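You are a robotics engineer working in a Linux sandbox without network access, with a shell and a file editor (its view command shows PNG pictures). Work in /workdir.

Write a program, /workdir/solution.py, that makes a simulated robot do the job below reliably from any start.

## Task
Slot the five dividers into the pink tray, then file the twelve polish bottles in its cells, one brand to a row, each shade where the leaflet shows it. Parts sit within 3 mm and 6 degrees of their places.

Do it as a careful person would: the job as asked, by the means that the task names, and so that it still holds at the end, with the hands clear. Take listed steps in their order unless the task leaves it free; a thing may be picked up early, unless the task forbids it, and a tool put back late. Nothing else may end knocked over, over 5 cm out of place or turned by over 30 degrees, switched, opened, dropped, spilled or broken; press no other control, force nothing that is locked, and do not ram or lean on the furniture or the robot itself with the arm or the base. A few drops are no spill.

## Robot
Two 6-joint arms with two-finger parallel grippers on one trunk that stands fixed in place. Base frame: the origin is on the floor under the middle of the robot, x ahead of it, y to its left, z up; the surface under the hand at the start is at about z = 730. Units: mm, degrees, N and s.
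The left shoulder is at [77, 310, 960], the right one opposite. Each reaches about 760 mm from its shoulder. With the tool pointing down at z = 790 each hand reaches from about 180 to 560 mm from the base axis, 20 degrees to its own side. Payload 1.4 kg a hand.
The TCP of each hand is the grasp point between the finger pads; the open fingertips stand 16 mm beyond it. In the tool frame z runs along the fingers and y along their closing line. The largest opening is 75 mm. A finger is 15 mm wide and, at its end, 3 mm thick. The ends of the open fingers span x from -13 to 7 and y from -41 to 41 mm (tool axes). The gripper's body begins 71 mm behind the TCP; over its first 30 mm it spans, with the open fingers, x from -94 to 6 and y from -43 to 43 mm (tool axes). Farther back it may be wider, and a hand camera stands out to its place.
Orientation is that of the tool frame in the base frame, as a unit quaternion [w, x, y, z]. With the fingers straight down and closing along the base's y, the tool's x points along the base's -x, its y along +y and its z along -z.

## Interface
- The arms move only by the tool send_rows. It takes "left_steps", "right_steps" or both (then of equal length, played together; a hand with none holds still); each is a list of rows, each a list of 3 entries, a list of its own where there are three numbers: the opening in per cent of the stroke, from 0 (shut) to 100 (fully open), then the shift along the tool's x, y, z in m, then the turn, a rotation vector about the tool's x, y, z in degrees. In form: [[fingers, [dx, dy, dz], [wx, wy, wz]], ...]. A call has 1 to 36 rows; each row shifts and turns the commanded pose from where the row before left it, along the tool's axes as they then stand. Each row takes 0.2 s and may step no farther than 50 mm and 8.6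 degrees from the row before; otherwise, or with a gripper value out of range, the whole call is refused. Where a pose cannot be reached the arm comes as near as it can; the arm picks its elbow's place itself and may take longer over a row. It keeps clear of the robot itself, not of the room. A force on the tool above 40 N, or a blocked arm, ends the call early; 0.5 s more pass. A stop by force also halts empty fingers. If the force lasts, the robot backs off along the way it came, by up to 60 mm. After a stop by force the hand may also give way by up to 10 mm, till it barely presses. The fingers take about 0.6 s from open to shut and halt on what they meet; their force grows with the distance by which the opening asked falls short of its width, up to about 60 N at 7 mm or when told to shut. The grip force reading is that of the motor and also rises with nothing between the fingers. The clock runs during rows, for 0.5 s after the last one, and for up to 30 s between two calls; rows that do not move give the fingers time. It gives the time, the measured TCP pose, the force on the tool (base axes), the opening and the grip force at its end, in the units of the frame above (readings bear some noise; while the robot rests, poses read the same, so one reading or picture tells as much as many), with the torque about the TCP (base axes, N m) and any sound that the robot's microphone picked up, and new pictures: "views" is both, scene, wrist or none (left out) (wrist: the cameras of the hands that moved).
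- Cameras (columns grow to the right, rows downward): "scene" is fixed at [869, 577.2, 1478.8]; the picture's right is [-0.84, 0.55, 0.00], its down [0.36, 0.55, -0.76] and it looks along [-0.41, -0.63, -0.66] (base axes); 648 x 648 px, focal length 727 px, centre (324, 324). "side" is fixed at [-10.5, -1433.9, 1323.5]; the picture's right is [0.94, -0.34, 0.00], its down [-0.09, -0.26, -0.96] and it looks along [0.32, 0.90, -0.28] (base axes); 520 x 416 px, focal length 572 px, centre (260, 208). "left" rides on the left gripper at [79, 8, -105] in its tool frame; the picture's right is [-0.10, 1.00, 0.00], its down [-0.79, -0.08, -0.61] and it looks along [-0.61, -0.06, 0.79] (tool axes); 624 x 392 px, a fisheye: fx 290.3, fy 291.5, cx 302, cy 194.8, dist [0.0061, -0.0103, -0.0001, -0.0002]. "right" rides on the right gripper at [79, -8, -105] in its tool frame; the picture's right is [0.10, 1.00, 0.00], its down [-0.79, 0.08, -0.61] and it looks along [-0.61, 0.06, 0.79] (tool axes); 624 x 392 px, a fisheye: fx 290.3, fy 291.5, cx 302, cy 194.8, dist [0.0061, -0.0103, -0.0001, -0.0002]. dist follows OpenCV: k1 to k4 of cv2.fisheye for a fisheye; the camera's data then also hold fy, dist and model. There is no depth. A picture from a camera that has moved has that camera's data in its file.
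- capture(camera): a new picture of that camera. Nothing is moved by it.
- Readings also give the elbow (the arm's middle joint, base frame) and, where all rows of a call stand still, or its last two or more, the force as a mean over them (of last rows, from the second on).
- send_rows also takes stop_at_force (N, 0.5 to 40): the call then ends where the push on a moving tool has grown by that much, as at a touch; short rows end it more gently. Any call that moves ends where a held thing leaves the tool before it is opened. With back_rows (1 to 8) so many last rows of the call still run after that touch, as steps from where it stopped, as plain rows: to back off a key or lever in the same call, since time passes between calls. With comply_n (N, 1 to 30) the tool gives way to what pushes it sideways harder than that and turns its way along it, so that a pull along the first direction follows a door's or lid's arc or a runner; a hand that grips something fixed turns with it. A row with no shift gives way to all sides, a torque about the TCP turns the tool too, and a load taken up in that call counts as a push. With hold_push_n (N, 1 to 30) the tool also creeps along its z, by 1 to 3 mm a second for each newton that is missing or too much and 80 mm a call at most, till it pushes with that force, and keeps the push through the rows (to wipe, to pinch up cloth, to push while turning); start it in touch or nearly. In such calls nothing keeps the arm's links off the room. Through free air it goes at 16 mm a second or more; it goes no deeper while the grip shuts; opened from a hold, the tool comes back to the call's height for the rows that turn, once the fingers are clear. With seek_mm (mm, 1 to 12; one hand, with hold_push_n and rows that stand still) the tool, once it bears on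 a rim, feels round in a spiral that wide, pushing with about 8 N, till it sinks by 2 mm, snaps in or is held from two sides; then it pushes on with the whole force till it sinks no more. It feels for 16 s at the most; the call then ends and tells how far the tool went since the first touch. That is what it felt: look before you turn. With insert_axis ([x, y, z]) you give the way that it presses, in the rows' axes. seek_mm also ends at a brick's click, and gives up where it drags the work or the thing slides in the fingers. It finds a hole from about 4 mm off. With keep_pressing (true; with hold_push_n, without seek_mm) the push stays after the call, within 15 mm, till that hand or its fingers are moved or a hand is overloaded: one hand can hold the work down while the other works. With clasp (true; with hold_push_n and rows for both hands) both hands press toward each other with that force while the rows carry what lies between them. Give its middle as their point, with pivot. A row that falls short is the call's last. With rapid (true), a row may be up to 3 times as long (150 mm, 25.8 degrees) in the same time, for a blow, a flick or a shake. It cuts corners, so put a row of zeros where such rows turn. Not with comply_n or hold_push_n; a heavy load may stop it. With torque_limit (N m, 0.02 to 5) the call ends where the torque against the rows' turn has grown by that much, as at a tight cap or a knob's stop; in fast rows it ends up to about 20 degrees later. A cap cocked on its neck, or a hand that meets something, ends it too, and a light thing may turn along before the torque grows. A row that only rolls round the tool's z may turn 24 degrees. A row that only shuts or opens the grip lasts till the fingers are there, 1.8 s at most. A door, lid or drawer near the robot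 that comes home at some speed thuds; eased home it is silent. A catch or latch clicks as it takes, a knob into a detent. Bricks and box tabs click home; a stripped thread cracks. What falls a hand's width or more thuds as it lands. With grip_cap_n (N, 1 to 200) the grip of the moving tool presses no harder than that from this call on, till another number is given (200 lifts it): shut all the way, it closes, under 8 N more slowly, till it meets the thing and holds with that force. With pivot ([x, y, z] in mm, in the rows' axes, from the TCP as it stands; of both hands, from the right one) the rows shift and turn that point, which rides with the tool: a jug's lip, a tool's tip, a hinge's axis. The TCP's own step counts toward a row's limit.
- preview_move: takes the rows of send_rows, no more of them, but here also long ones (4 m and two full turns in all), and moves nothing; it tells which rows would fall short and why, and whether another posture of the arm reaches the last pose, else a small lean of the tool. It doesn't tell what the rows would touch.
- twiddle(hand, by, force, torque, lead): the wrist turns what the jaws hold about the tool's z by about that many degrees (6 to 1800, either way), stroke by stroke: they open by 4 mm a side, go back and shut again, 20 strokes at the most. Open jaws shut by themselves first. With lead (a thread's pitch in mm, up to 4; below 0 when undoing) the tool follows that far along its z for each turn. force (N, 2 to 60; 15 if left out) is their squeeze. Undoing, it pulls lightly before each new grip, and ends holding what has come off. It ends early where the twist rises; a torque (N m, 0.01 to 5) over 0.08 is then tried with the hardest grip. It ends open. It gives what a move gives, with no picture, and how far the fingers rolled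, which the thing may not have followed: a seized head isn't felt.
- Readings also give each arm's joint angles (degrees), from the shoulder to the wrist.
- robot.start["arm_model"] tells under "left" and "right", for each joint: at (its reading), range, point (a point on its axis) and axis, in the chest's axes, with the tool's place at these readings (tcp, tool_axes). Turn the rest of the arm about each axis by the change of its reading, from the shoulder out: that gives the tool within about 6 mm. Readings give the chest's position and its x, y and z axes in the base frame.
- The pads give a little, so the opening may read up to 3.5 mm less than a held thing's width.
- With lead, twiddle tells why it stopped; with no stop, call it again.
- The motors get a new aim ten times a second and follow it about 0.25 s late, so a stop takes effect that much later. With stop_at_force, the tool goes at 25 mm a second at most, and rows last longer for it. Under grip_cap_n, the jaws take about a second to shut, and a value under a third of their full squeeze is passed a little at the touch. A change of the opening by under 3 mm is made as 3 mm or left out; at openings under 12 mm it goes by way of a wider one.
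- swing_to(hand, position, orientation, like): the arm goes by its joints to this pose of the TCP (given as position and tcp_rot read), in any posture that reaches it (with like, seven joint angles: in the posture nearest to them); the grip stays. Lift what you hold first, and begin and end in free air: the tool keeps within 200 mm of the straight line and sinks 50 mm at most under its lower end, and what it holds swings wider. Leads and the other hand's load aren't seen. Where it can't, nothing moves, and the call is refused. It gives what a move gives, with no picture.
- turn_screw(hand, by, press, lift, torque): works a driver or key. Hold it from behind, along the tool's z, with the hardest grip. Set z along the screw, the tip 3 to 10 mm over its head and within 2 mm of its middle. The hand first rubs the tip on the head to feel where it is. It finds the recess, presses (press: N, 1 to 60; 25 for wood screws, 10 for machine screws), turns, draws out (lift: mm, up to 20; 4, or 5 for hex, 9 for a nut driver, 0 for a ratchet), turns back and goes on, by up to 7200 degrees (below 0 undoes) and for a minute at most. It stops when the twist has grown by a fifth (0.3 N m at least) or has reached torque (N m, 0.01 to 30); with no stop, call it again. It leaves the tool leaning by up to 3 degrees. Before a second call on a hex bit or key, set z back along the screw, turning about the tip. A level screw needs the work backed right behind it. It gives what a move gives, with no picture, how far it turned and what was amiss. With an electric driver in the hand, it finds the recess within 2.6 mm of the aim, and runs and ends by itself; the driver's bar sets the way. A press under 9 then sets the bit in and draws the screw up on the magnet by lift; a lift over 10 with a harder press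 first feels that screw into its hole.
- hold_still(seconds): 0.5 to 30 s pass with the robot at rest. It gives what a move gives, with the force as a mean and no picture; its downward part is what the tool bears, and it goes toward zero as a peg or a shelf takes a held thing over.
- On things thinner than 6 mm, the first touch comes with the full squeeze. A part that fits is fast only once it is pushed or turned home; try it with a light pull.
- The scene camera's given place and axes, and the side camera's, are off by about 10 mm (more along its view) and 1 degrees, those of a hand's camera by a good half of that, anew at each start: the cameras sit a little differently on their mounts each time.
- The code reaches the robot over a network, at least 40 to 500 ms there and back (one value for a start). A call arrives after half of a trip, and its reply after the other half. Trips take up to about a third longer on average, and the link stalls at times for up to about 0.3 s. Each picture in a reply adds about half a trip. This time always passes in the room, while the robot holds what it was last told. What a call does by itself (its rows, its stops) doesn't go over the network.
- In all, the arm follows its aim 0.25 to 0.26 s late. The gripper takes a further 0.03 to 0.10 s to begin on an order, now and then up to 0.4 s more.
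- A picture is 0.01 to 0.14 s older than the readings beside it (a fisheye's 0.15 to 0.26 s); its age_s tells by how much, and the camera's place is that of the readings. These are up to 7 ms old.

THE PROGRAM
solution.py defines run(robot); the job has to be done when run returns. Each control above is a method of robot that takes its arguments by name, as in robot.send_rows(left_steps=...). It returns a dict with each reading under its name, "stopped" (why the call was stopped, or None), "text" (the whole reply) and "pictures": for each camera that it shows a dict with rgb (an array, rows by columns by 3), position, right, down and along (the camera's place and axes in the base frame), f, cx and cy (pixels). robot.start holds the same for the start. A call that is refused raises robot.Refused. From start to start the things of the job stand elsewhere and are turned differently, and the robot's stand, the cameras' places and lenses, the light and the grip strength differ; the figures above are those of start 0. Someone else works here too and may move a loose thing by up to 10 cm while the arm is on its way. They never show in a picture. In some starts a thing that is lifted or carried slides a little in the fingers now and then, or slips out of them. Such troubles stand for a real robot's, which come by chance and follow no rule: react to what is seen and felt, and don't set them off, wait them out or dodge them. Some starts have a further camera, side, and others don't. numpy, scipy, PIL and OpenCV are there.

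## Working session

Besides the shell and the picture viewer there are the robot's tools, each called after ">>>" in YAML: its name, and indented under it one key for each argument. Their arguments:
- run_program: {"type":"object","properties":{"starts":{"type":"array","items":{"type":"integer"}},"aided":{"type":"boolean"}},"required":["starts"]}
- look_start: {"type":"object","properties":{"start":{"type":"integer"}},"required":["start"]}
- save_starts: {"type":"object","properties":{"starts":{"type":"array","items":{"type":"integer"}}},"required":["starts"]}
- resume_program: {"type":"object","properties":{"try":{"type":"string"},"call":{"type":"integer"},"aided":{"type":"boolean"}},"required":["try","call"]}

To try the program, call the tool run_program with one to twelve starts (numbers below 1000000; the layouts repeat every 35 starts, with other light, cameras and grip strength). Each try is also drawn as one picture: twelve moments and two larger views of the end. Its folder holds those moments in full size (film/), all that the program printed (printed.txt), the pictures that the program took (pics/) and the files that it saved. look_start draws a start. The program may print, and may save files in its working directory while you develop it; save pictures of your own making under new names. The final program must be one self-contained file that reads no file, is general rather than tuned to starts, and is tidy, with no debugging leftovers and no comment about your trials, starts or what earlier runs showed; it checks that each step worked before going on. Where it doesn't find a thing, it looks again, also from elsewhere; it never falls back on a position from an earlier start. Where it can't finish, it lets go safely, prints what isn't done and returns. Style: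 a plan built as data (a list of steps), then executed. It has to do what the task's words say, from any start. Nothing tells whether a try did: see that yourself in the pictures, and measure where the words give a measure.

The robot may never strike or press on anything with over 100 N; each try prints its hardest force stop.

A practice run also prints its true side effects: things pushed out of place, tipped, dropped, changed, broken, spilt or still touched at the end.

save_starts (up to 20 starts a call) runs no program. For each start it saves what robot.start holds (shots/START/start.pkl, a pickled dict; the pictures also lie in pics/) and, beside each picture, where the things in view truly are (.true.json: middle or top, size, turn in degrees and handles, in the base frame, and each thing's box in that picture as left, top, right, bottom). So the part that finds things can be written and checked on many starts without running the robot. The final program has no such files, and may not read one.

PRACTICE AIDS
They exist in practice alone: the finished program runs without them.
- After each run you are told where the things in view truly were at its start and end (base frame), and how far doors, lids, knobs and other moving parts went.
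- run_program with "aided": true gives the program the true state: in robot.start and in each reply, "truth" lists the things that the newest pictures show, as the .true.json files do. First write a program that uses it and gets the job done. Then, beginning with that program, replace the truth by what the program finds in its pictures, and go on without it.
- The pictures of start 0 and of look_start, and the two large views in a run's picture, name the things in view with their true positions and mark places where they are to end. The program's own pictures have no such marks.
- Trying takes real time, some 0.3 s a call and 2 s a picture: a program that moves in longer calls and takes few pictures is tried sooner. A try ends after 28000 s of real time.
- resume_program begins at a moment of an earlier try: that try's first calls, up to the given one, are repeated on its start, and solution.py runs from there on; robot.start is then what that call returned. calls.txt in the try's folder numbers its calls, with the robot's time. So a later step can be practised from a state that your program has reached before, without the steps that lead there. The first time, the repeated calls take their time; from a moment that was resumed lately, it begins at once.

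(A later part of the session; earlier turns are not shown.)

```bash
cd /workdir && cat src/h_things.py src/i_divider.py src/j_bottle.py
```

```text
# ------------------------------------------------------------------ things

PRESS, MOST_SLIDE = 3.0, 14.0


def is_upright(pose):
    return pose[2, 2] > np.cos(np.radians(20))


@dataclass
class Grips:
    """Ways to hold a thing: the tool's poses in its frame as the fingers shut and once they hold it, the width
    between the fingers then, and how much wider they come to it."""
    taking: np.ndarray
    holding: np.ndarray
    width: np.ndarray
    cost: np.ndarray
    play: np.ndarray = 13.0

    @property
    def opening(self):
        return self.width + self.play

    def __getitem__(self, which):
        numbers = np.broadcast_arrays(self.width, self.cost, self.play)
        return Grips(self.taking[which], self.holding[which], *(values[which] for values in numbers))


def pinch(points, azimuth, tilt, beyond):
    """Tool poses whose fingertips pass points by so many millimetres."""
    return hand_pose(points, azimuth, tilt) @ shift(np.multiply.outer(beyond - 16, Z))


@dataclass
class Stage:
    """A part of a held thing's way down: poses to pass through, how near the last it must get along its axes, and
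    whether a picture has to show that."""
    poses: list
    tolerance: tuple = (14, 14, 14)
    seen: bool = True


@dataclass
class Way:
    """A held thing's way down from over its place, and a stage that would press it by PRESS on something level."""
    over: Stage
    stages: list
    sounding: Stage = None


def way_down(place, tolerance):
    return Way(Stage([raised(place, 54)], (7, 7, 12)), [Stage([raised(place, 38), raised(place, 0.5)], tolerance)],
               Stage([raised(place, 38), raised(place, -PRESS)]))


@dataclass(eq=False)
class Thing:
    """A divider or a bottle. Its frame has its origin under its middle and z up through it.

    It keeps the views that show it best, the poses at which it was looked for in vain, and those of the hands that had it."""
    name: str
    shape: object
    pose: np.ndarray = None
    place: np.ndarray = None
    views: list = field(default_factory=list)
    missed: list = field(default_factory=list)
    tried: list = field(default_factory=list)
    examined: bool = False

    @property
    def middle(self):
        return apply(self.pose, self.shape.middle)

    @property
    def solids(self):
        return [solid.placed(self.pose) for solid in self.shape.solids]


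def closest(views, point, count=6):
    """The views that show a point largest."""
    return sorted((view for view in views if view.shows(view.project(point))), key=lambda view: -view.scale_at(point))[:count]


def best_fit(fits):
    return max(fits, key=lambda fit: fit[1].share)


def refine(shape, pose, views, deviations, reaches, about=None):
    """Fit a shape's pose to its edges in the views, searching so many millimetres wide in turn.

    The deviations tell how far it may be off, along and about the axes of a frame (its own, if none is given).
    Returns the pose and how well it matches."""
    about = pose if about is None else about
    if not views:
        return pose, Match(0, 0)
    within, x = inverse(about) @ pose, np.zeros(6)

    def moved(x):
        return about @ nudged(np.eye(4), x) @ within

    for reach in reaches:
        guess = moved(x)
        matches = [(view, *shape.match_edges(view, guess, reach * view.scale_at(guess[:3, 3]))) for view in views]

        def residuals(x):
            trial = moved(x)
            return np.concatenate([((view.project(apply(trial, points)) - pixels) * normals).sum(1)
                                   for view, points, pixels, normals, _ in matches])

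        x, _, left = solve(residuals, x, loose(deviations), max(0.5, reach / 3), noise=max(1.0, reach / 2), rounds=2)
    return moved(x), Match((np.abs(left) < 1.2).sum(), sum(match[-1] for match in matches))
# ---------------------------------------------------------------- dividers

PITCH, DIVIDER_HEIGHT, NOTCH = 41.0, 26.0, 6.0


class Ridge:
    """The top of a divider as pictures show it: a white band, or its edge on one side, and the ends of its pieces."""

    def __init__(self, length, notches, side=0):
        ends = np.sort(np.r_[-length / 2, length / 2, [x + way * NOTCH / 2 for x in notches for way in (-1, 1)]])
        top = ends[:, None] * X + DIVIDER_HEIGHT * Z
        pieces = (top + side * (DIVIDER_THICKNESS / 2 + 0.2) * Y).reshape(-1, 2, 3)
        self.band = Outline.join([Outline.line(a, b, -side * Y if side else Y, 'edge' if side else 'ridge', 2.5) for a, b in pieces])
        self.outline = Outline.join([self.band, *(Outline.line(p - 0.4 * Y, p + 0.4 * Y, (-1) ** k * X, 'edge', 0.25, 0.1)
                                                  for k, p in enumerate(top))])

    def match_edges(self, view, pose, reach):
        lines = Profiles(view, self.outline.placed(pose), max(reach, 2))
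        ridge = lines.white_ridge(DIVIDER_THICKNESS * view.scale_at(apply(pose, self.outline.points)))
        pale = lines.colours.min(-1) + 0.5 * (lines.colours[..., 1] - lines.colours[..., 0])
        score = np.where((self.outline.kinds == 'ridge')[:, None], ridge, lines.rise(pale))
        found, pixels = lines.best(score, 12)
        return self.outline.points[found], pixels[found], lines.normals[found], view.shows(lines.pixels).sum()


class Divider:
    """A white plate that stands on its edge, its length along its x."""
    turns, weight, tolerance = (0, 180), 0.0, (2.8, 4)

    def __init__(self, length, slots, notches=()):
        self.length, self.slots = length, slots
        self.solids = [Solid.upright((length / 2, DIVIDER_THICKNESS / 2), 0, DIVIDER_HEIGHT)]
        self.ends = grid([-length / 2, length / 2], [0], [0])
        self.feet = [Solid.upright((6, 9), 0, 10, 0, (side * (length / 2 - 15), 0)) for side in (-1, 1)]
        self.middle = DIVIDER_HEIGHT / 2 * Z
        self.ridge, *self.ridge_edges = (Ridge(length, notches, side) for side in (0, 1, -1))

    def grips(self, pose):
        """Pinches on the top edge from which the hand's camera sees the near end; a hand short of room leans aside."""
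        from_end, azimuth, tilt, lean = grid([58, 46, 34, 22], [0, 180], np.arange(-20, 41, 5), [0, -3, 3, -6, 6]).T
        pads = (from_end - self.length / 2)[:, None] * heading(azimuth) + (DIVIDER_HEIGHT - 7) * Z
        holding = pinch(pads, azimuth, tilt, 7)
        return Grips(shift(pads) @ turn(0, lean) @ shift(-pads) @ holding, holding, np.full(len(pads), DIVIDER_THICKNESS),
                     (58 - from_end) / 8 + np.abs(tilt - 5) / 15 + np.maximum(tilt - 25, 0) / 5 + np.abs(lean) / 1.5)

    def way_in(self, place, grip):
        """The near end dips into its slot first and nudges the tray along, so that the far end clears the rim."""
        flip, half = turn(2, 180 * (grip.holding[0, 0] > 0)), self.length / 2

        def over(ahead, height, rise):
            return place @ flip @ shift([ahead - half, 0, height]) @ turn(1, -np.degrees(rise / self.length)) @ shift(half * X) @ flip

        return Way(Stage([over(11, 58, 8)]),
                   [Stage([over(4.2, 29, 8)], (2.4, 1.4, 4)), Stage([over(-2.6, 17.5, 8), over(-2.6, 13, 4)], (14, 14, 6), False),
                    Stage([over(-1, 0, 0)], (14, 14, 6), False)],
                   Stage([over(-9, 44, 10), over(-9, TRAY_HEIGHT - TRAY_FLOOR - 0.5 - PRESS, 10)]))

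    def way_down(self, place):
        """The way back into the feet that it stood in."""
        return Way(Stage([raised(place, 44)]), [Stage([raised(place, 15)], (6, 1.2, 4)), Stage([place], (14, 14, 4), False)])

    def fit(self, pose, views, table):
        """The pose that the edges show, and its match; in a slot a divider can only be too high, elsewhere it is level."""
        for slot in (table.tray @ slot @ turn(2, k) for slot in self.slots for k in self.turns):
            if np.abs(apply(pose, self.ends) - apply(slot, self.ends)).max() < 8:
                return refine(self.ridge, slot, views, (0.7, 0.7, 3, 0.02, 2, 0.3), (5, 3, 2, 1))
        level = flat_pose(*pose[:2, 3], table.footing(pose[:3, 3]), bearing(pose[:3, 0]))
        return refine(self.ridge, level, views, (6, 6, 0.05, 0.02, 0.02, 6), (5, 3, 2, 1))

    def fit_held(self, pose, view):
        """Seen nearly edge-on, the ridge merges with the plate's near face, so its farther edge is taken."""
        farther = self.ridge_edges[int(apply(inverse(pose), view.eye)[1] > 0)]
        return refine(farther, pose, [view], (3, 1.5, 0.05, 0.02, 0.02, 1), (8, 4, 2, 1))


LONG = Divider(160.0, [flat_pose(x, 0, TRAY_FLOOR, 90) for x in (PITCH / 2, -PITCH / 2)], (-PITCH, 0, PITCH))
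SHORT = Divider(119.0, [flat_pose(0, y, TRAY_FLOOR, 0) for y in (0, PITCH, -PITCH)])


def find_dividers(views, table, shapes, taken):
    """Poses of standing dividers of these shapes, from the white ridges that the views agree on outside the taken solids."""
    steps = np.arange(-330.0, 331)
    plane = table.board @ shift(DIVIDER_HEIGHT * Z)
    points = grid(steps, steps, [0])
    total, weight = np.zeros((2, len(steps), len(steps)), np.float32)
    for view in views:
        ridges = cv2.morphologyEx((view.rgb * view.gain).min(-1), cv2.MORPH_TOPHAT, np.ones((7, 7), np.uint8))
        pixels = view.project(apply(plane, points)).reshape(len(steps), -1, 2)
        total += view.shows(pixels) * np.minimum(view.lookup(ridges, pixels), 50)
        weight += view.shows(pixels)
    free = (box_distance(points, np.eye(4), BOARD_HALF) < -3) & ~table.in_tray(apply(plane, points))
    for solid in taken:
        free &= solid.distance(apply(plane, points)) > 5
    evidence = total / (weight + 0.3) * free.reshape(weight.shape)
    found = []
    for shape in shapes:
        best, length = (-np.inf, None), int(shape.length)
        for yaw in np.arange(0, 180, 2.0):
            rotation = cv2.getRotationMatrix2D((330, 330), -yaw, 1)
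            turned = cv2.blur(cv2.warpAffine(evidence, rotation, evidence.shape), (2, 1))
            on, piece = (cv2.blur(turned, (1, n)) for n in (length, 15))
            within, beyond = ([np.roll(piece, side * (length // 2 + out), 0) for side in (-1, 1)] for out in (-8, 8))
            score = np.minimum(on, 2 * np.minimum(*within)) - sum(beyond) / 4 - np.maximum(np.roll(on, 7, 1), np.roll(on, -7, 1))
            if score.max() > best[0]:
                best = (score.max(), plane @ turn(2, yaw) @ shift(points[score.argmax()] - DIVIDER_HEIGHT * Z))
        pose, match = shape.fit(best[1], views, table)
        found.append(pose if match.share > 0.7 else None)
        if match.share > 0.7:
            evidence.ravel()[box_distance(apply(plane, points), pose, np.array([length / 2, 0])) < 6] = 0
    return found
# ----------------------------------------------------------------- bottles

LIQUID_HEIGHT = 24.0


def perceived(colours):
    """Lab values of colours, with lightness counting half."""
    flat = np.float32(np.clip(colours, 0, 255) / 255).reshape(-1, 1, 3)
    return cv2.cvtColor(flat, cv2.COLOR_RGB2Lab).reshape(np.shape(colours)) * np.float32([0.5, 1, 1])


PALETTE = perceived(grid(*[np.arange(4, 256, 8)] * 3))


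def palette_index(colours):
    levels = np.clip(colours, 0, 255).astype(np.int32) >> 3
    return levels[..., 0] << 10 | levels[..., 1] << 5 | levels[..., 2]


def tone(colour, lights, wood=(0,), glare=(0,), tolerance=7.0):
    """For each palette entry, its likeness to a colour in several lights, with mirrored wood and glare on it."""
    light, wood, glare = grid(lights, wood, glare).T[..., None]
    looks = perceived((light * np.array(colour) + wood * WOOD_COLOUR) * (1 - glare) + 235 * glare)
    apart = np.min([np.square(PALETTE - look).sum(1) for look in looks], 0)
    return np.float32(1 / (1 + apart / (2 * tolerance ** 2)) ** 2)


GROUND = np.max([tone(WOOD_COLOUR, (0.7, 0.85, 1, 1.15, 1.3), tolerance=4), tone(MAT_COLOUR, (0.7, 0.85, 1, 1.2), tolerance=3),
                 tone((235, 230, 225), (0.7, 0.85, 1, 1.1), tolerance=4), tone((235, 65, 155), (0.5, 0.7, 0.9, 1.1))], 0)


def hull_points(profile, squareness=2.0, depth=1.0):
    """Points round a convex body, from its half widths at several heights and the shape of its section."""
    circle = heading(np.arange(4, 360, 9.0))[:, :2]
    section = circle / np.linalg.norm(circle, squareness, axis=1, keepdims=True) * [depth, 1]
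    return np.vstack([np.c_[half * section, np.full(len(section), z)] for z, half in profile])


def silhouettes(parts, eye, spacing=2.0):
    """The edges of stacked convex parts that can be seen from the eye; glass hides nothing."""
    sight = unit(40 * Z - eye)
    across = unit(np.cross(sight, X if abs(sight[2]) > 0.7 else Z))
    axes = np.stack([across, np.cross(sight, across), sight], 1)

    def flat(points):
        seen = (points - eye) @ axes
        return seen[:, :2] / seen[:, 2:] * np.linalg.norm(40 * Z - eye)

    lines, covers = [], []
    for kind in sorted(parts, key=lambda kind: abs(np.clip(eye[2], *parts[kind][[0, -1], 2]) - eye[2]) - (kind == 'glass')):
        order = cv2.convexHull(np.float32(flat(parts[kind])), returnPoints=False).ravel()
        loop = parts[kind][np.r_[order, order[0]]]
        corners = flat(loop)
        sides = np.diff(corners, axis=0)
        run = np.r_[0, np.cumsum(np.linalg.norm(sides, axis=1))]
        at = np.linspace(0, run[-1], int(run[-1] / spacing), endpoint=False)
        points = np.stack([np.interp(at, run, loop[:, k]) for k in range(3)], 1)
        line = Outline(points, unit(np.roll(points, -1, 0) - np.roll(points, 1, 0)), unit(points.mean(0) - points),
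                       np.full(len(points), kind))
        for normals, limits in covers:
            line = line.only((flat(line.points) @ normals.T - limits).max(1, initial=-1) > 1)
        lines.append(line)
        if kind != 'glass':
            normals = unit(sides[:, ::-1] * [1, -1])
            covers.append((normals, (normals * corners[:-1]).sum(1)))
    return Outline.join(lines)


class Brand:
    """The make of a bottle: its size, its droop when it lies, the white ring on its top, its parts and their colours."""

    def __init__(self, size, turns, droop, ring, parts, tones):
        self.half, self.height, self.droop = np.array(size[:2]) / 2, size[2], droop
        self.turns, self.parts, self.tones = turns, parts, tones
        self.neck, self.width = parts['cap'][0, 2], 2 * parts['cap'][0, 0]
        circle = heading(np.arange(0, 360, 18.0))
        self.ring = Outline(ring[0] * circle + ring[1] * Z, np.cross(Z, circle), -circle, np.full(len(circle), 'ring'))
        marks = [np.vstack([grid([16, 24, 31], [0.7 * self.half[0]], [-50, 0, 50], [0.06]),
                            grid([16, 28], [self.half[1] + 3], [-90, 90], [-0.06])]),
                 grid(self.neck + np.array([5, 15, 25]), [self.width / 2], [-40, 0, 40], [0.035 * ('cap' in tones)]),
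                 grid([self.neck - 2], [self.width / 2], [-50, 0, 50], [0.06 * ('collar' in tones)]),
                 grid([self.height], [3], [0, 120, 240], [0.07])]
        self.marks, self.mark_parts = np.vstack(marks), np.repeat(range(len(marks)), [len(part) for part in marks])
        girth = self.half[1] * (1.12 if 'glass' in parts else 1)
        self.solids = [Solid.upright((girth, girth), 0, self.neck - 3, girth),
                       Solid.upright((self.width / 2,) * 2, self.neck - 3, self.height, self.width / 2)]

    def standing_grips(self):
        azimuth, tilt = grid(np.arange(0, 360, 10), [-20, -10, 0, 10, 20, 28, 35, 41, 47, 53]).T
        poses = pinch((self.height - 12) * Z, azimuth, tilt, 11)
        return Grips(poses, poses, np.full(len(poses), self.width), np.abs(tilt - 15) / 15)

    def lying_grips(self):
        """Pinches on the cap or the body of a bottle that lies with its x downward; the fingertips alone reach a far one."""
        rolls, caps = [-24, -12, 0, 12, 24], [self.height - 12, self.neck + 12]
        usual = grid([*caps, 28, 17, 7], [-1, 1], rolls, np.r_[-50:41:10, 45, 49, 53], [7, 2], [0], [13])
        by_the_foot = grid([17, 7], [1], rolls, [45, 49, 53, 56], [2], [5], [13])
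        from_the_side = grid(caps, [-1, 1], [-39, -35, 35, 39], np.arange(-20, 41, 10), [2], [0], [7])
        height, flip, roll, tilt, beyond, lift, play = np.vstack([usual, by_the_foot, from_the_side]).T
        on_cap = height > self.neck
        poses = pinch(np.c_[-lift, 0 * lift, height], 90 - 90 * flip + roll, tilt + 90 * flip, beyond)
        cost = np.abs(roll) / 8 + (7 - beyond + lift + 13 - play) / 2 + ~on_cap * (2 + (28 - height) / 10)
        grips = Grips(poses, poses, np.where(on_cap, self.width, 2 * self.half[1]), cost, play)
        return grips[~on_cap | (clearance(carried(poses, hand_balls(0, self.width)), self.solids[:1]) > 0)]


BLACK_TONE = tone((22, 18, 15), (0.6, 1, 1.6), glare=(0, 0.1))
SILVER = Brand((31, 33, 80), (0, 180), 1, (8.1, 79.4), {
    'glass': hull_points([(0, 15.4), (2, 16.3), (20, 16), (32, 15.3), (39, 13.5), (43, 10)], 5, 0.93),
    'liquid': hull_points([(7.8, 10.5), (20, 13.1), (30, 14.1), (36, 13.7), (43.6, 9.3)], 2.65, 0.94),
    'collar': hull_points([(44.8, 10), (48.5, 10)]),
    'cap': hull_points([(48.5, 9), (79.3, 9)])}, {'collar': BLACK_TONE})
BLACK = Brand((29, 29, 84), range(0, 360, 15), 4, (7, 84), {
    'liquid': hull_points([(5.2, 10.5), (14, 10.9), (24, 10.5), (34, 10), (39.4, 6.3)]),
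    'collar': hull_points([(40, 8.7), (44, 8.7)]),
    'cap': hull_points([(44, 8.4), (83.5, 8.4)])}, {'collar': tone((50, 110, 110), (0.6, 1, 1.3)), 'cap': BLACK_TONE})
GOLD = Brand((26, 26, 72), range(0, 360, 90), 0, (7, 72), {
    'glass': hull_points([(0, 12.3), (2, 12.9), (33, 12.9), (36, 12), (38.5, 8)], 7),
    'liquid': hull_points([(7.6, 6.5), (20, 9.5), (28, 10.1), (32, 10.1), (36, 7)], 4),
    'cap': hull_points([(38.6, 8.5), (71.5, 8.5)])}, {'cap': tone((150, 95, 30), (0.6, 0.8, 1, 1.25, 1.5), glare=(0, 0.15))})


class Bottle:
    """One shade of a brand."""
    ends, tolerance = grid([0], [0], [0, 25]), (2.2, 4)

    def __init__(self, brand, colour):
        self.brand, self.printed = brand, perceived(0.8 * np.array(colour) + 15)
        self.tones = dict(brand.tones, liquid=tone(colour, (0.35, 0.5, 0.7), (0.03, 0.2), (0, 0.15)),
                          ring=tone(colour, (0.8, 1.05), glare=(0, 0.2, 0.4, 0.55)))
        like = np.array([self.tones.get(kind, np.full(len(PALETTE), 0.2)) for kind in ('liquid', 'cap', 'collar', 'ring')])
        self.odds = np.float32(like / (like + GROUND + 0.3))
        self.solids, self.turns, self.middle = brand.solids, brand.turns, brand.height / 2 * Z
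        self.axis = grid([0], [0], [0, brand.height])
        self.weight = brand.half.prod() / SILVER.half.prod()

    def grips(self, pose):
        return self.brand.standing_grips() if is_upright(pose) else self.brand.lying_grips()

    def way_in(self, place, grip):
        return way_down(place, (1.3, 1.3, 4))

    def way_down(self, place):
        return way_down(place, (8, 8, 4))

    def fit(self, pose, views, table, reaches=(5, 3, 2, 1.5)):
        """The pose that the edges show, and its match; a bottle stands or lies flat unless it is plainly propped up.

        A single view tells only where on the table it is."""
        ground, swing = table.footing(apply(pose, LIQUID_HEIGHT * Z)), 8 if len(views) > 1 else 0.1
        if is_upright(pose):
            rest = flat_pose(*pose[:2, 3], ground, bearing(pose[:3, 0]))
            about, flat, leaning = raised(rest, LIQUID_HEIGHT), (6, 6, 0.05, 0.02, 0.02, 0.02), (6, 6, swing / 3, swing, swing, 0.02)
        else:
            about = flat_pose(*pose[:2, 3], ground + self.brand.half[0], bearing(pose[:3, 2]))
            rest = about @ turn(1, 90 + self.brand.droop)
            flat, leaning = (6, 6, 0.05, 0.02, 0.02, swing), (6, 6, swing / 8, 0.02, swing, swing)
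        resting, rest_match = refine(self, rest, views, flat, reaches, about)
        if rest_match.share < 0.55:
            propped, match = refine(self, pose, views, leaning, reaches, about)
            rise = apply(propped, self.axis) - apply(resting, self.axis)
            if match.share > rest_match.share + 0.08 and max(np.linalg.norm(rise[1] - rise[0]) / 6, rise[:, 2].max() / 4) > 1:
                return propped, match
        return resting, rest_match

    def fit_closely(self, pose, views, table):
        """Like fit, for close views; where they fit badly the bottle may point any way, and they may be placed a little apart."""
        def agreed(guess):
            spots = np.array([self.fit(guess, [view], table, (9, 6, 4, 2.5, 1.5))[0][:3, 3] for view in views])
            shifted = [view.moved(shift(spots.mean(0) - spot)) for view, spot in zip(views, spots)]
            return self.fit(shift(spots.mean(0) - guess[:3, 3]) @ guess, shifted, table)

        plain = self.fit(pose, views, table)
        if plain[1].share > 0.4 or plain[1].expected < 25:
            return plain
        attitudes = np.array([np.eye(4), *turn(2, np.arange(0, 360, 15)) @ turn(1, 90)])
        guesses = shift(apply(pose, LIQUID_HEIGHT * Z)) @ attitudes @ shift(-LIQUID_HEIGHT * Z)
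        shifted = agreed(best_fit(map(agreed, guesses))[0])
        plain = best_fit([plain, self.fit(shifted[0], views, table)])
        return shifted if shifted[1].share > max(plain[1].share + 0.06, 0.3) else plain

    def fit_held(self, pose, view):
        """A held bottle's pose and its match: it has stayed as it was, has slid down or has swung, the first that fits well.

        Down among the dividers too little of it shows to tell."""
        if pose[2, 3] < BOARD_TOP + TRAY_HEIGHT:
            return pose, Match(0, 0)
        downward = view.tool @ turn(1, np.degrees(np.arctan2(-view.tool[2, 0], -view.tool[2, 2])))

        def fitted(slide, swing, deviations, reaches):
            about = downward @ shift(slide * Z)
            return refine(self, about @ turn(1, swing) @ inverse(downward) @ pose, [view], deviations, reaches, about)

        best = fitted(0, 0, (0.6, 0.5, 0.6, 0.2, 0.3, 0.2), (3, 2, 1.5, 1))
        for swings, deviations, gain in (([0], (0.4, 0.5, 3, 0.2, 0.3, 0.2), 0.08), (range(-24, 25, 8), (1.5, 0.5, 3, 0.2, 3, 0.2), 0.17)):
            if best[1].share < 0.5:
                loosened = best_fit(fitted(slide, swing, deviations, (5, 3, 2, 1.5, 1)) for slide in (2, 8) for swing in swings)
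                best = loosened if loosened[1].share > best[1].share + gain else best
        return best

    def face_score(self, pose, view):
        """How plainly a view shows edges where those of the glass's foot and of the liquid would be."""
        outline = silhouettes(self.brand.parts, apply(inverse(pose), view.eye), 1.5)
        outline = outline.only(np.isin(outline.kinds, ('glass', 'liquid')))
        lines = Profiles(view, outline.placed(pose), 0)
        looks = cv2.blur(perceived(lines.colours), (1, 5))
        step = np.linalg.norm(lines.rise(looks, 1) + lines.rise(looks, 2), axis=-1)[:, 0] / 2
        ridge = np.linalg.norm(lines.at(looks, 0) - (lines.at(looks, 3) + lines.at(looks, -3)) / 2, axis=-1)[:, 0]
        edge = np.hypot(step, ridge)
        glass = lines.shown[:, 0] & (outline.kinds == 'glass') & (outline.points[:, 2] < 18)
        liquid = lines.shown[:, 0] & (outline.kinds == 'liquid')
        return (edge / (edge + 3))[glass].sum() / max(glass.sum(), 10) + 0.1 * step[liquid].sum() / max(liquid.sum(), 10)

    def fit_faces(self, pose, views):
        """The pose of a standing bottle, turned as the views show its flat faces, and the weight of these views."""
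        yaws, middle = np.arange(0, self.turns[1], 6.0), apply(pose, LIQUID_HEIGHT * Z)
        scores, total = np.zeros(len(yaws)), 0.0
        for view in views:
            own, match = refine(self, pose, [view], (0.7, 0.7, 0.05, 0.02, 0.02, 0.02), (1.5, 1))
            shown = view.shows(view.project(apply(own, self.brand.parts['glass']))).mean()
            weight = (match.share > 0.35) * (shown * min(view.scale_at(middle), 2) * unit(view.eye - middle)[2]) ** 2
            scores += weight * np.array([self.face_score(own @ turn(2, yaw), view) for yaw in yaws])
            total += weight
        fine = np.arange(0, self.turns[1], 0.25)
        smooth = np.exp(-0.5 * (wrap(fine[:, None] - yaws, self.turns[1]) / 7.5) ** 2) @ scores
        return pose @ turn(2, wrap(fine[smooth.argmax()], self.turns[1])), total

    def outline(self, eye, spacing):
        outline = silhouettes({kind: part for kind, part in self.brand.parts.items() if kind != 'glass'}, eye, spacing)
        if unit(eye - self.brand.height * Z)[2] < 0.25:
            return outline
        return Outline.join([outline.only(outline.points[:, 2] < self.brand.height - 2), self.brand.ring])

    def match_edges(self, view, pose, reach):
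        outline = self.outline(apply(inverse(pose), view.eye), max(2.0, 2.5 / view.scale_at(pose[:3, 3])))
        outline = outline.only(box_distance(apply(pose, outline.points), view.tray, np.r_[TRAY_HALF, TRAY_HEIGHT + 4]) > 0)
        lines = Profiles(view, outline.placed(pose), max(reach, 1.5))
        index, looks = palette_index(lines.colours), perceived(lines.colours)
        like = np.full(index.shape, 0.2, np.float32)
        for kind, likeness in self.tones.items():
            like[outline.kinds == kind] = likeness[index[outline.kinds == kind]]
        inside, outside = np.maximum(lines.at(like, 3), lines.at(like, 5)), lines.at(like, -4)
        step = np.linalg.norm(lines.rise(looks), axis=-1) * np.sqrt(inside) * (inside >= outside)
        white = lines.colours.min(-1)
        ridge = 0.2 * (lines.at(white, 0) - np.maximum(lines.at(white, -4), lines.at(white, 4))) * np.sqrt(lines.at(like, 6))
        found, pixels = lines.best(np.where((outline.kinds == 'ring')[:, None], ridge, step), 3.5)
        return outline.points[found], pixels[found], lines.normals[found], view.shows(lines.pixels).sum()


BOTTLES = {'red': Bottle(SILVER, (215, 35, 25)), 'grey': Bottle(SILVER, (150, 175, 190)),
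           'pink': Bottle(SILVER, (240, 125, 175)), 'blue': Bottle(SILVER, (20, 50, 175)),
           'orange': Bottle(BLACK, (235, 100, 25)), 'white': Bottle(BLACK, (225, 222, 220)),
           'purple': Bottle(BLACK, (90, 30, 150)), 'green': Bottle(BLACK, (40, 150, 55)),
           'yellow': Bottle(GOLD, (230, 195, 30)), 'teal': Bottle(GOLD, (15, 135, 145)),
           'brown': Bottle(GOLD, (85, 40, 25)), 'black': Bottle(GOLD, (28, 26, 28))}
```

```bash
cd /workdir && cat src/e_arm.py; ./lg 030_start355 150 200; echo ......; ./lg 030_start355 425 520
```

```text
# --------------------------------------------------------------------- arm

LAG_RISING, LAG_FALLING = np.array([[0.2, 0.4, 0.37, 0.48, 0.4, 0.3], [0.22, 0.8, 0.6, 0.54, 0.42, 0.3]])
LAG_BY_REACH, SAG_BY_LOAD = np.array([[0, 0.058, 0, 0, 0, 0], [0, 0.013, 0.02, 0.3, 0.22, 0]])
GEAR_PLAY = np.array([0.14, 0.04, 0.0, 0.04, 0.09, 0.04])
UNLOADED = np.array([1, 0, 0, 0, 1, 1])


class Mishap(Exception):
    """A step did not go as it should; the things that it concerned have to be looked at again."""


class Errors:
    """Gaussian-process model of how far the hand truly is from where its motors say."""
    SPREAD = np.r_[25, 25, 8, 0.5, 0.5, [2.0] * 6, [1.0] * 3]
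    LOCAL = ((35.0, 1.0, 0.12), (8.0, 0.7, 0.07))
    MEMORY = 70

    def __init__(self, side):
        self.side = side
        self.records, self.usual = [], np.zeros(3)
        self.joints, self.weights, self.precision = np.zeros((0, 6)), np.zeros(0), np.zeros((0, 0))

    def features(self, q):
        tool = forward(self.side, q)
        stand = lever(tool[..., :3, 3] - shoulder(self.side))[..., :5]
        hand = np.concatenate([tool[..., :3, :3], 0 * tool[..., :3, :3]], -2)
        return np.concatenate([stand, jacobian(self.side, q), hand], -1) * self.SPREAD

    def covariance(self, a, b):
        Fa, Fb = (self.features(q).reshape(-1, len(self.SPREAD)) for q in (a, b))
        apart = np.square(a[:, None] - b).sum(-1)
        return Fa @ Fb.T + sum(np.kron(np.exp(-apart / (2 * span ** 2)), np.diag(np.repeat([mm, degrees], 3) ** 2))
                               for span, mm, degrees in self.LOCAL)

    def learn(self, q, offset, doubt):
        self.records.append((q, offset, doubt))
        if len(self.records) > self.MEMORY:
            del self.records[self.MEMORY // 4]
        joints, offsets, doubts = zip(*self.records)
        self.joints, self.usual = np.array(joints), np.median(offsets, 0)[:3]
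        self.precision = np.linalg.inv(self.covariance(self.joints, self.joints) + block_diag(*doubts))
        self.weights = self.precision @ np.concatenate(offsets)

    def offset(self, q):
        rows, weights = q.reshape(-1, 6), self.weights.reshape(-1, 6)
        out = self.features(rows) @ np.einsum('nij,ni->j', self.features(self.joints), weights)
        apart = np.square(rows[:, None] - self.joints).sum(-1)
        for span, mm, degrees in self.LOCAL:
            out += np.exp(-apart / (2 * span ** 2)) @ weights * np.repeat([mm, degrees], 3) ** 2
        return out.reshape(q.shape)

    def doubt(self, q):
        shared = self.covariance(q[None], self.joints)
        return self.covariance(q[None], q[None]) - shared @ self.precision @ shared.T


class Arm:
    """One arm: its readings, what it was last told, and where its hand truly is."""

    def __init__(self, robot, name):
        self.robot, self.name, self.side = robot, name, SIDES[name]
        self.errors = Errors(self.side)
        self.link, self.bias, self.trim = np.zeros(6), np.zeros(6), np.eye(4)
        self.read(robot.start)
        self.told = forward(self.side, self.q)
        self.opening, self.load, self.adrift, self.gains = STROKE, 0.0, False, []
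        self.mount = inverse(forward(self.side, self.q)) @ View(robot.start['pictures'][name]).pose

    def read(self, reply):
        q = np.array(reply[f'{self.name}_joint angles'], float)[[0, 1, 3, 4, 5, 6]]
        miss = np.array(reply[f'{self.name}_position']) - forward(self.side, q)[:3, 3]
        J = jacobian(self.side, q)[:3]
        self.q = q + J.T @ np.linalg.solve(J @ J.T + 8 * np.eye(3), miss)
        self.link = np.clip(self.link, self.q - GEAR_PLAY, self.q + GEAR_PLAY)
        self.width = reply[f'{self.name}_width']

    def pose_at(self, q):
        return nudged(forward(self.side, q), self.errors.offset(q))

    @property
    def pose(self):
        """Where the hand is, by the model of its errors and by what its camera saw last."""
        return self.trim @ self.pose_at(self.link)

    def joints_for(self, T, rounds=2):
        q = backward(self.side, shift(-self.errors.usual) @ T)
        for _ in range(rounds):
            q = backward(self.side, nudged(T, -self.errors.offset(q)))
        return q

    def order(self, control, **arguments):
        """Call one of the robot's controls; raises Mishap where the arm was refused, was stopped or fell short."""
        try:
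            reply = control(**arguments)
            self.read(reply)
            trouble = reply['stopped'] or 'out of reach' in reply['text'] and 'out of reach'
        except self.robot.Refused as refusal:
            trouble = str(refusal)
        if trouble:
            self.told, self.adrift = forward(self.side, self.q), True
            raise Mishap(f'the {self.name} arm stopped short: {trouble}')

    def jump(self, q):
        """Let the robot go to these joint angles by itself, which also sets anew what its rows count from."""
        pose = forward(self.side, q)
        self.order(self.robot.swing_to, hand=self.name, position=pose[:3, 3].tolist(), like=np.insert(q, 2, 0).tolist(),
                   orientation=np.roll(Rotation.from_matrix(pose[:3, :3]).as_quat(), 1).tolist())
        self.told, self.trim, self.adrift = pose, np.eye(4), False

    def send(self, commands, opening=None):
        """Play joint commands, one to a row."""
        self.opening = self.opening if opening is None else float(np.clip(opening, 0, STROKE))
        rows = []
        for pose in forward(self.side, commands - self.bias):
            whole = difference(pose, self.told)
            for parts in range(int(max(np.linalg.norm(whole[:3]) / 49, np.linalg.norm(whole[3:]) / 8.5)) + 1, 0, -1):
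                along, about = (difference(pose, self.told) / parts).reshape(2, 3) @ self.told[:3, :3]
                along, about = along.round(1), about.round(2)
                rows.append([100 * self.opening / STROKE, (along / 1000).tolist(), about.tolist()])
                self.told = self.told @ nudged(np.eye(4), np.r_[along, about])
        for first in range(0, len(rows), 36):
            self.order(self.robot.send_rows, **{f'{self.name}_steps': rows[first:first + 36]})

    def follow(self, path, opening=None):
        """Pass along a path of joint angles, leading each moving joint by what friction and load hold back."""
        path = np.array(path)
        direct = np.clip(path, np.minimum(self.link, path[-1]), np.maximum(self.link, path[-1]))
        path = np.where(np.abs(direct - path).max(0) < 0.4, direct, path)
        still = np.abs(path - self.link).max(0) < 0.05
        link, way, commands = self.link, np.zeros(6), []
        for q, leverage in zip(path, jacobian(self.side, path)[:, 2]):
            moving = np.abs(q - link) > 0.02
            way, link = np.where(moving, np.sign(q - link), way), np.where(moving, q, link)
            lag = np.where(way > 0, LAG_RISING, LAG_FALLING) + GEAR_PLAY + LAG_BY_REACH * np.abs(leverage)
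            commands.append(np.where(still, self.q, q + way * lag) + self.load * SAG_BY_LOAD * leverage)
        self.send(commands + commands[-1:], opening)

    def glide(self, *goals, pace):
        """Take the hand straight through poses nearby, by so many millimetres a row, and learn the joints' bias from it."""
        path = [self.pose]
        for goal in goals:
            step = difference(goal, path[-1])
            rows = int(max(np.linalg.norm(step[:3]), 3 * np.linalg.norm(step[3:])) / pace) + 1
            path += list(nudged(path[-1], np.arange(1, rows + 1)[:, None] / rows * step))
        joints, start = self.joints_for(inverse(self.trim) @ np.array(path[1:]), 3), self.link
        self.follow(joints)
        self.bias += 0.12 * np.clip(self.link - joints[-1], -0.3, 0.3) * (np.abs(joints[-1] - start) > 0.15) * UNLOADED

    def swing(self, stations, opening=None):
        """Go by the joints through these angles, slowing at each."""
        path, self.trim = [self.link], np.eye(4)
        for q in stations:
            step = difference(forward(self.side, q), forward(self.side, path[-1]))
            rows = max(np.linalg.norm(step[:3]) / 45, np.linalg.norm(step[3:]) / 8, np.abs(q - path[-1]).max() / 12)
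            if rows > 0.001:
                path += list(path[-1] + eased(int(1.5 * rows) + 3)[:, None] * (q - path[-1]))
        self.follow(path, opening)

    def set_fingers(self, opening):
        self.send([self.q] * 4, opening)


def eased(rows):
    t = np.arange(1, rows + 1) / rows
    return t * t * (3 - 2 * t)
152 look left b0.70 t0.00 trim [-0.2 2 -0.3 -0.4 -0.1 0.3] tray [59.9 -0.2 0.3]
152 held [1.4 0.1 1.4 0 0 0] 0.23 50 w 32.1
152 over [4.3 0.4 -5.5 4.2 0.6 -5.5]
154 look left b0.29 t0.01 trim [2.2 1.2 3.2 -0.9 -0.9 1] tray [59.9 -0.2 0.3]
154 held [0 0 0 0 0 0] 0.00 0 w 32.1
154 down 1 [-2.5 2.6 -0.3 -2.8 2.9 -0.3] felt [0.8 0.5 -0.8]
157 look left b0.65 t0.00 trim [-0.4 -0.3 -1 -0.2 0.1 0.2] tray [59.9 -0.2 0.3]
157 recognise grey [-2 0.5 -3 1.6 1 0] 0.35 65
161 look right b0.48 t0.62 trim [0 0.2 0.1 0 -0.1 0] tray [59.5 -1.1 0.6]
163 look right b0.68 t0.00 trim [1.9 -1 -4.2 -0.7 0.6 -0.3] tray [59.5 -1.1 0.6]
165 look right b0.74 t0.00 trim [-0.4 -0.3 -1.7 0.1 -0.3 0] tray [59.5 -1.1 0.6]
165 recognise grey [1.1 0.3 0 0 0 -1.8] 0.49 334
165 MOVE grey right 2.8 grip [-6.9 0 73.8] [0.8 0 -0.6] to [434 109 736] [0 0 1]
169 look right b0.69 t0.85 trim [-0.2 -0.1 -0.7 -0.2 -0.2 0.1] tray [60.6 -1.4 0.3]
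169 recognise grey [-0.7 1.1 0 0 0 0] 0.44 111
170 take grey miss [-0.1 1.3 -1.3 -0.2 -0.4 -0.4] q [-28.7 44.6 123 34.6 52.7 57.7]
171 width 17.5/18.0
172 MISHAP the right arm stopped short: stopped in row 7 (right hand): the held thing left the tool; the commanded pose is now the measured one
175 MISHAP the grey slipped out of the fingers
......
425 look right b0.71 t0.87 trim [0.2 -0.4 -0.6 0.1 -0.2 0.1] tray [59.1 -1.7 0.3]
427 look right b0.84 t0.00 trim [-0.2 -0.3 -1.3 0.2 -0.2 0.1] tray [59.1 -1.7 0.3]
427 recognise pink [1.6 -1.7 0 0 0 1.4] 0.57 325
427 MOVE pink left 2.5 grip [-5.9 0 74.8] [0.7 0 -0.8] to [356 19 736] [0 0 1]
431 look left b0.67 t0.01 trim [0.1 -0.2 0.1 0 0.1 0.1] tray [59.1 -1.7 0.3]
431 recognise pink [-0.4 -1.4 0 0 0 0] 0.50 91
432 take pink miss [-1 -0.4 0.4 0.2 0 0] q [60 56.9 83.9 -8.3 67.2 -19.7]
433 width 17.5/18.0
436 look left b0.81 t0.79 trim [0.1 -0.2 0.1 0 0 0] tray [59.7 -2.2 0.4]
436 held [0 0 0.1 0 0.1 0] 0.65 44 w 17.5
436 over [-1.1 -2.3 -0.2 -1 -2.4 -0.2]
438 look left b0.56 t0.80 trim [-0.1 -0.4 0 0 0 0] tray [59.3 -1.9 0.4]
438 held [0 0 0 0 0 0] 0.00 0 w 17.5
438 down 1 [-0.7 0.4 -0.6 -0.7 0.3 -0.6] felt [-0.1 1.2 0.1]
441 look left b0.73 t0.76 trim [0.1 -0.4 -0.2 0 0 0] tray [59.7 -2.5 0.4]
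441 recognise pink [-0.1 -0.7 0.1 -0.1 -0.2 0] 0.74 71
441 DONE is_standing pink [204.3 29.6]
441 DONE is_standing blue [322.2 0.4]
441 DONE is_standing orange [135.3 0]
441 DONE is_standing white [284.1 0]
441 DONE is_standing purple [283.4 0]
441 DONE is_standing green [293.4 0]
441 DONE is_standing yellow [331.5 0.4]
441 DONE is_standing teal [227.5 0.4]
441 DONE is_standing brown [228 0.4]
441 DONE is_standing black [341.3 0.4]
444 look left b0.71 t0.67 trim [0.1 -0.2 0.5 0.1 0 -0.1] tray [60.9 -3.3 0.2]
446 look left b0.78 t0.00 trim [0.1 -0.4 0.1 0 0 0] tray [60.9 -3.3 0.2]
448 look left b0.74 t0.56 trim [0 -0.1 -0.1 0 -0.1 0] tray [59.9 -3.2 0.5]
448 recognise red [0.6 -1.7 0 0 0 0] 0.57 320
448 faces red -30.7 weight 8.4 3
448 MOVE red left 2.5 grip [-1.8 2.2 72.1] [0.4 -0.4 -0.8] to [534.3 2.6 740] [0 0 1]
451 look left b0.64 t0.69 trim [0 0.8 0.1 0 0 0] tray [60.7 -1.2 0.6]
451 recognise red [0.3 0.7 0 0 0 0] 0.62 115
452 take red miss [0.4 -0.9 0.7 0.3 0.2 -0.4] q [40.1 18.1 130.1 3.2 67 -35.3]
453 width 17.3/18.0
456 look left b0.73 t0.76 trim [0.3 -0.4 -0.1 0 0.1 0] tray [60 -1.2 0.3]
456 held [0 0.3 -0.3 0 0.1 0] 0.65 83 w 17.3
456 over [-0.2 -0.6 -4.5 0 -0.7 -4.5]
458 look left b0.59 t0.62 trim [0.1 0.2 -0.1 0 0 -0.1] tray [60.2 -0.1 0.4]
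458 held [0 0 0 0 0 0] 0.00 0 w 17.3
458 down 1 [0.7 -0.6 -0.7 0.6 -0.6 -0.7] felt [0.5 0 -0.9]
461 look left b0.78 t0.77 trim [0.1 -0.2 -0.2 0 0.1 0] tray [60.1 -0.8 0.4]
461 recognise red [-0.1 0.8 0.2 0.1 0.3 0] 0.53 89
461 DONE is_seated red [0.7 0.3]
464 look right b0.50 t0.52 trim [0.3 0.3 0.2 0 0.1 -0.1] tray [60.6 -1 0.4]
466 look right b0.55 t0.92 trim [0.2 -0.4 -0.3 0.1 -0.1 0.1] tray [60.1 -2.3 0.6]
468 look right b0.88 t0.46 trim [0 0 0.1 0 0 0] tray [60.5 -1.5 0.3]
468 recognise grey [0 0.1 0 0 0 0] 0.48 314
468 faces grey -60.4 weight 9.9 3
468 MOVE grey right 2.5 grip [-2.8 -0.5 72.1] [0.6 0.1 -0.8] to [535.4 -36.9 740] [0 0 1]
471 look right b0.67 t0.83 trim [0.3 0.1 0.2 0 0.1 -0.1] tray [60.8 -1.1 0.5]
471 recognise grey [0.3 0.4 0 0 0 0] 0.51 114
472 take grey miss [0.1 0.1 -0.4 -0.1 0 0] q [19.1 24.8 118.6 23.7 120.7 67.6]
473 width 17.1/18.0
476 look right b0.73 t0.74 trim [1.1 0.5 -0.1 0 0.3 0] tray [60.7 -0.1 0.4]
476 held [-0.6 -0.1 -0.3 0 -0.1 0] 0.43 88 w 17.1
476 over [0 -1 -1.3 0.1 -0.9 -1.3]
478 look right b0.50 t0.67 trim [0.4 1.1 0 0 0.1 0] tray [60.6 0.4 0.4]
478 held [0 0 0 0 0 0] 0.00 0 w 17.1
478 down 1 [0.5 -0.4 0.3 0.4 -0.3 0.3] felt [0 -0.8 -0.5]
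481 look right b0.54 t0.61 trim [0.9 0.1 -0.3 0 0.3 0] tray [60.9 -0.2 0.5]
481 recognise grey [-1.5 -0.8 -0.8 0.1 0.1 0] 0.60 88
481 DONE is_seated grey [1.6 0.1]
484 look right b0.58 t0.30 trim [-0.2 0 -0.2 0 -0.1 0] tray [59.6 -1.3 0.5]
486 look right b0.52 t0.60 trim [-0.1 0.5 -0.1 0 0 0] tray [59.5 0 0.5]
488 look right b0.76 t0.73 trim [-0.2 0.1 -0.1 0 0 0] tray [59.7 -1.1 0.6]
488 recognise pink [-0.2 1.7 0 0 0 0] 0.52 336
488 faces pink 30.5 weight 8.3 3
488 MOVE pink right 2.2 grip [-1 -2.7 72.1] [0.2 0.5 -0.8] to [535 -77.1 740] [0 0 1]
491 look right b0.75 t0.00 trim [0.4 0.1 0.5 -0.2 0 0.1] tray [59.7 -1.1 0.6]
491 recognise pink [0.6 -0.2 0 0 0 0] 0.59 112
492 take pink miss [-0.1 0.2 -0.7 0.2 0 -0.1] q [37.3 34.7 102.4 25.1 57.1 -55.7]
493 width 17.3/18.0
496 look right b0.52 t0.65 trim [0.3 1.3 -0.1 -0.1 0.1 0.1] tray [60.5 -1.3 0.7]
496 held [-0.4 -0.2 -2.7 0 5.5 0] 0.76 83 w 17.3
496 over [-3.1 -5.8 1.4 -2.3 -3.5 1.2]
498 look right b0.48 t0.64 trim [0.2 0.5 0.1 0 0 0] tray [60.8 -0.8 0.9]
498 held [0 0 0 0 0 0] 0.00 0 w 17.3
498 down 1 [2.6 3.1 23.8 2.5 2.3 23.7] felt [1.6 3.7 22.1]
499 MISHAP the pink would not go in
```

```bash
cd /workdir && cat /tmp/t73.log | tail -5; cat t105.py; cat t106.py; cat vw.py
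```

```text
030_start381 198
"""held things: believed centre against truth, by camera-placed hand poses; t105 RUN a b [calls to draw]"""
import sys
from vw import *
np.set_printoptions(precision=1,suppress=True,linewidth=220)
run=sys.argv[1];a,b=map(int,sys.argv[2:4]);A=load(run);H=dict(pickle.load(open(f'cache/truth_{run}.pkl','rb')))
T0=[t for t in H[min(H)] if 'divider' in t['name']];o=np.array(min(t['centre'] for t in T0 if t['name']=='long divider'))
M=A[0]['board']@inverse(shift([o[0]+125,o[1]-85,BOARD_TOP]));ims=[]
for r in A:
    if a<=r['n']<=b and r['held']:
        sh=BOTTLES.get(r['held']) or (LONG if 'long' in r['held'] else SHORT);p=r['tool']@r['hold'];c=apply(p,sh.middle)
        t=min([t for t in H[r['n']] if 'centre' in t],key=lambda t:np.linalg.norm(apply(M,np.array(t['centre'],float))-c));e=apply(M,np.array(t['centre'],float))-c
        print(r['n'],r['held'],'true-believed (own axes)',e@p[:3,:3],'tilt %d/%.1f'%(t['tilt'],np.degrees(np.arccos(p[2,2]))),'z %.0f'%p[2,3])
        if str(r['n']) in sys.argv[4:]:
            v=view(r);P=apply(p,sh.ridge.outline.points) if r['held'] not in BOTTLES else apply(p,sh.outline(apply(inverse(p),v.eye),2).points)
            ims.append(draw(v,[(P,(0,255,0))],3,(200,90,400,390)))
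if ims: save(ims,3)
"""per carry: truth of the held thing in the (camera-placed) tool frame relative to the planned hold"""
import sys
from vw import *
np.set_printoptions(precision=1,suppress=True,linewidth=220)
for run in sys.argv[1:]:
    A=load(run);H=dict(pickle.load(open(f'cache/truth_{run}.pkl','rb')))
    T0=[t for t in H[min(H)] if 'divider' in t['name']];o=np.array(min(t['centre'] for t in T0 if t['name']=='long divider'))
    M=A[0]['board']@inverse(shift([o[0]+125,o[1]-85,BOARD_TOP]));last=None;line=''
    print(run)
    for r in A:
        if r['held']!=last and line: print(line);line=''
        if r['held'] and r['held']!='black':
            sh=BOTTLES.get(r['held']) or (LONG if 'long' in r['held'] else SHORT)
            if r['held']!=last: h0=r['hold'];line='%4d %-16s'%(r['n'],r['held'])
            p=r['tool']@h0;c=apply(p,sh.middle)
            t=min([t for t in H[r['n']] if 'centre' in t],key=lambda t:np.linalg.norm(apply(M,np.array(t['centre'],float))-c));e=apply(M,np.array(t['centre'],float))-c
            if len(line)<150: line+=' (%.0f,%.0f,%.0f|%d)'%(*e,t['tilt']-np.degrees(np.arccos(p[2,2])))
        last=r['held']
    print(line)
import pickle,cv2
from lib import *
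def load(run): return pickle.load(open(f'/workdir/cache/views_{run}.pkl','rb'))
def view(r):
    p=dict(rgb=cv2.imdecode(r['png'],1),position=r['pose'][:3,3],right=r['pose'][:3,0],down=r['pose'][:3,1],along=r['pose'][:3,2],f=r['focal'][0],fy=r['focal'][1],cx=r['centre'][0],cy=r['centre'][1],dist=r['dist'],model='fisheye')
    v=View(p);v.gain=r['gain'];v.tool=r['tool'];v.tray=r['t1'];hide_hand(v,v.tool,r['width']);return v
def draw(v,sets,z=2,box=None):
    im=cv2.resize(np.clip(v.rgb*v.gain,0,255).astype(np.uint8),None,fx=z,fy=z,interpolation=cv2.INTER_CUBIC)
    for P,c in sets:
        for u in (v.project(P) if P.shape[-1]==3 else P): cv2.circle(im,tuple(int(round(k)) for k in ((u+.5)*z-.5)*16),max(12,int(5*z)),c,-1,cv2.LINE_AA,4)
    return im if box is None else im[box[1]*z:box[3]*z,box[0]*z:box[2]*z]
def save(ims,cols=2,f='v/a.png'):
    h=max(i.shape[0] for i in ims);w=max(i.shape[1] for i in ims);rows=-(-len(ims)//cols);o=np.zeros((rows*h,cols*w,3),np.uint8)
    for k,i in enumerate(ims): o[k//cols*h:k//cols*h+i.shape[0],k%cols*w:k%cols*w+i.shape[1]]=i
    cv2.imwrite(f,o[...,::-1])
```

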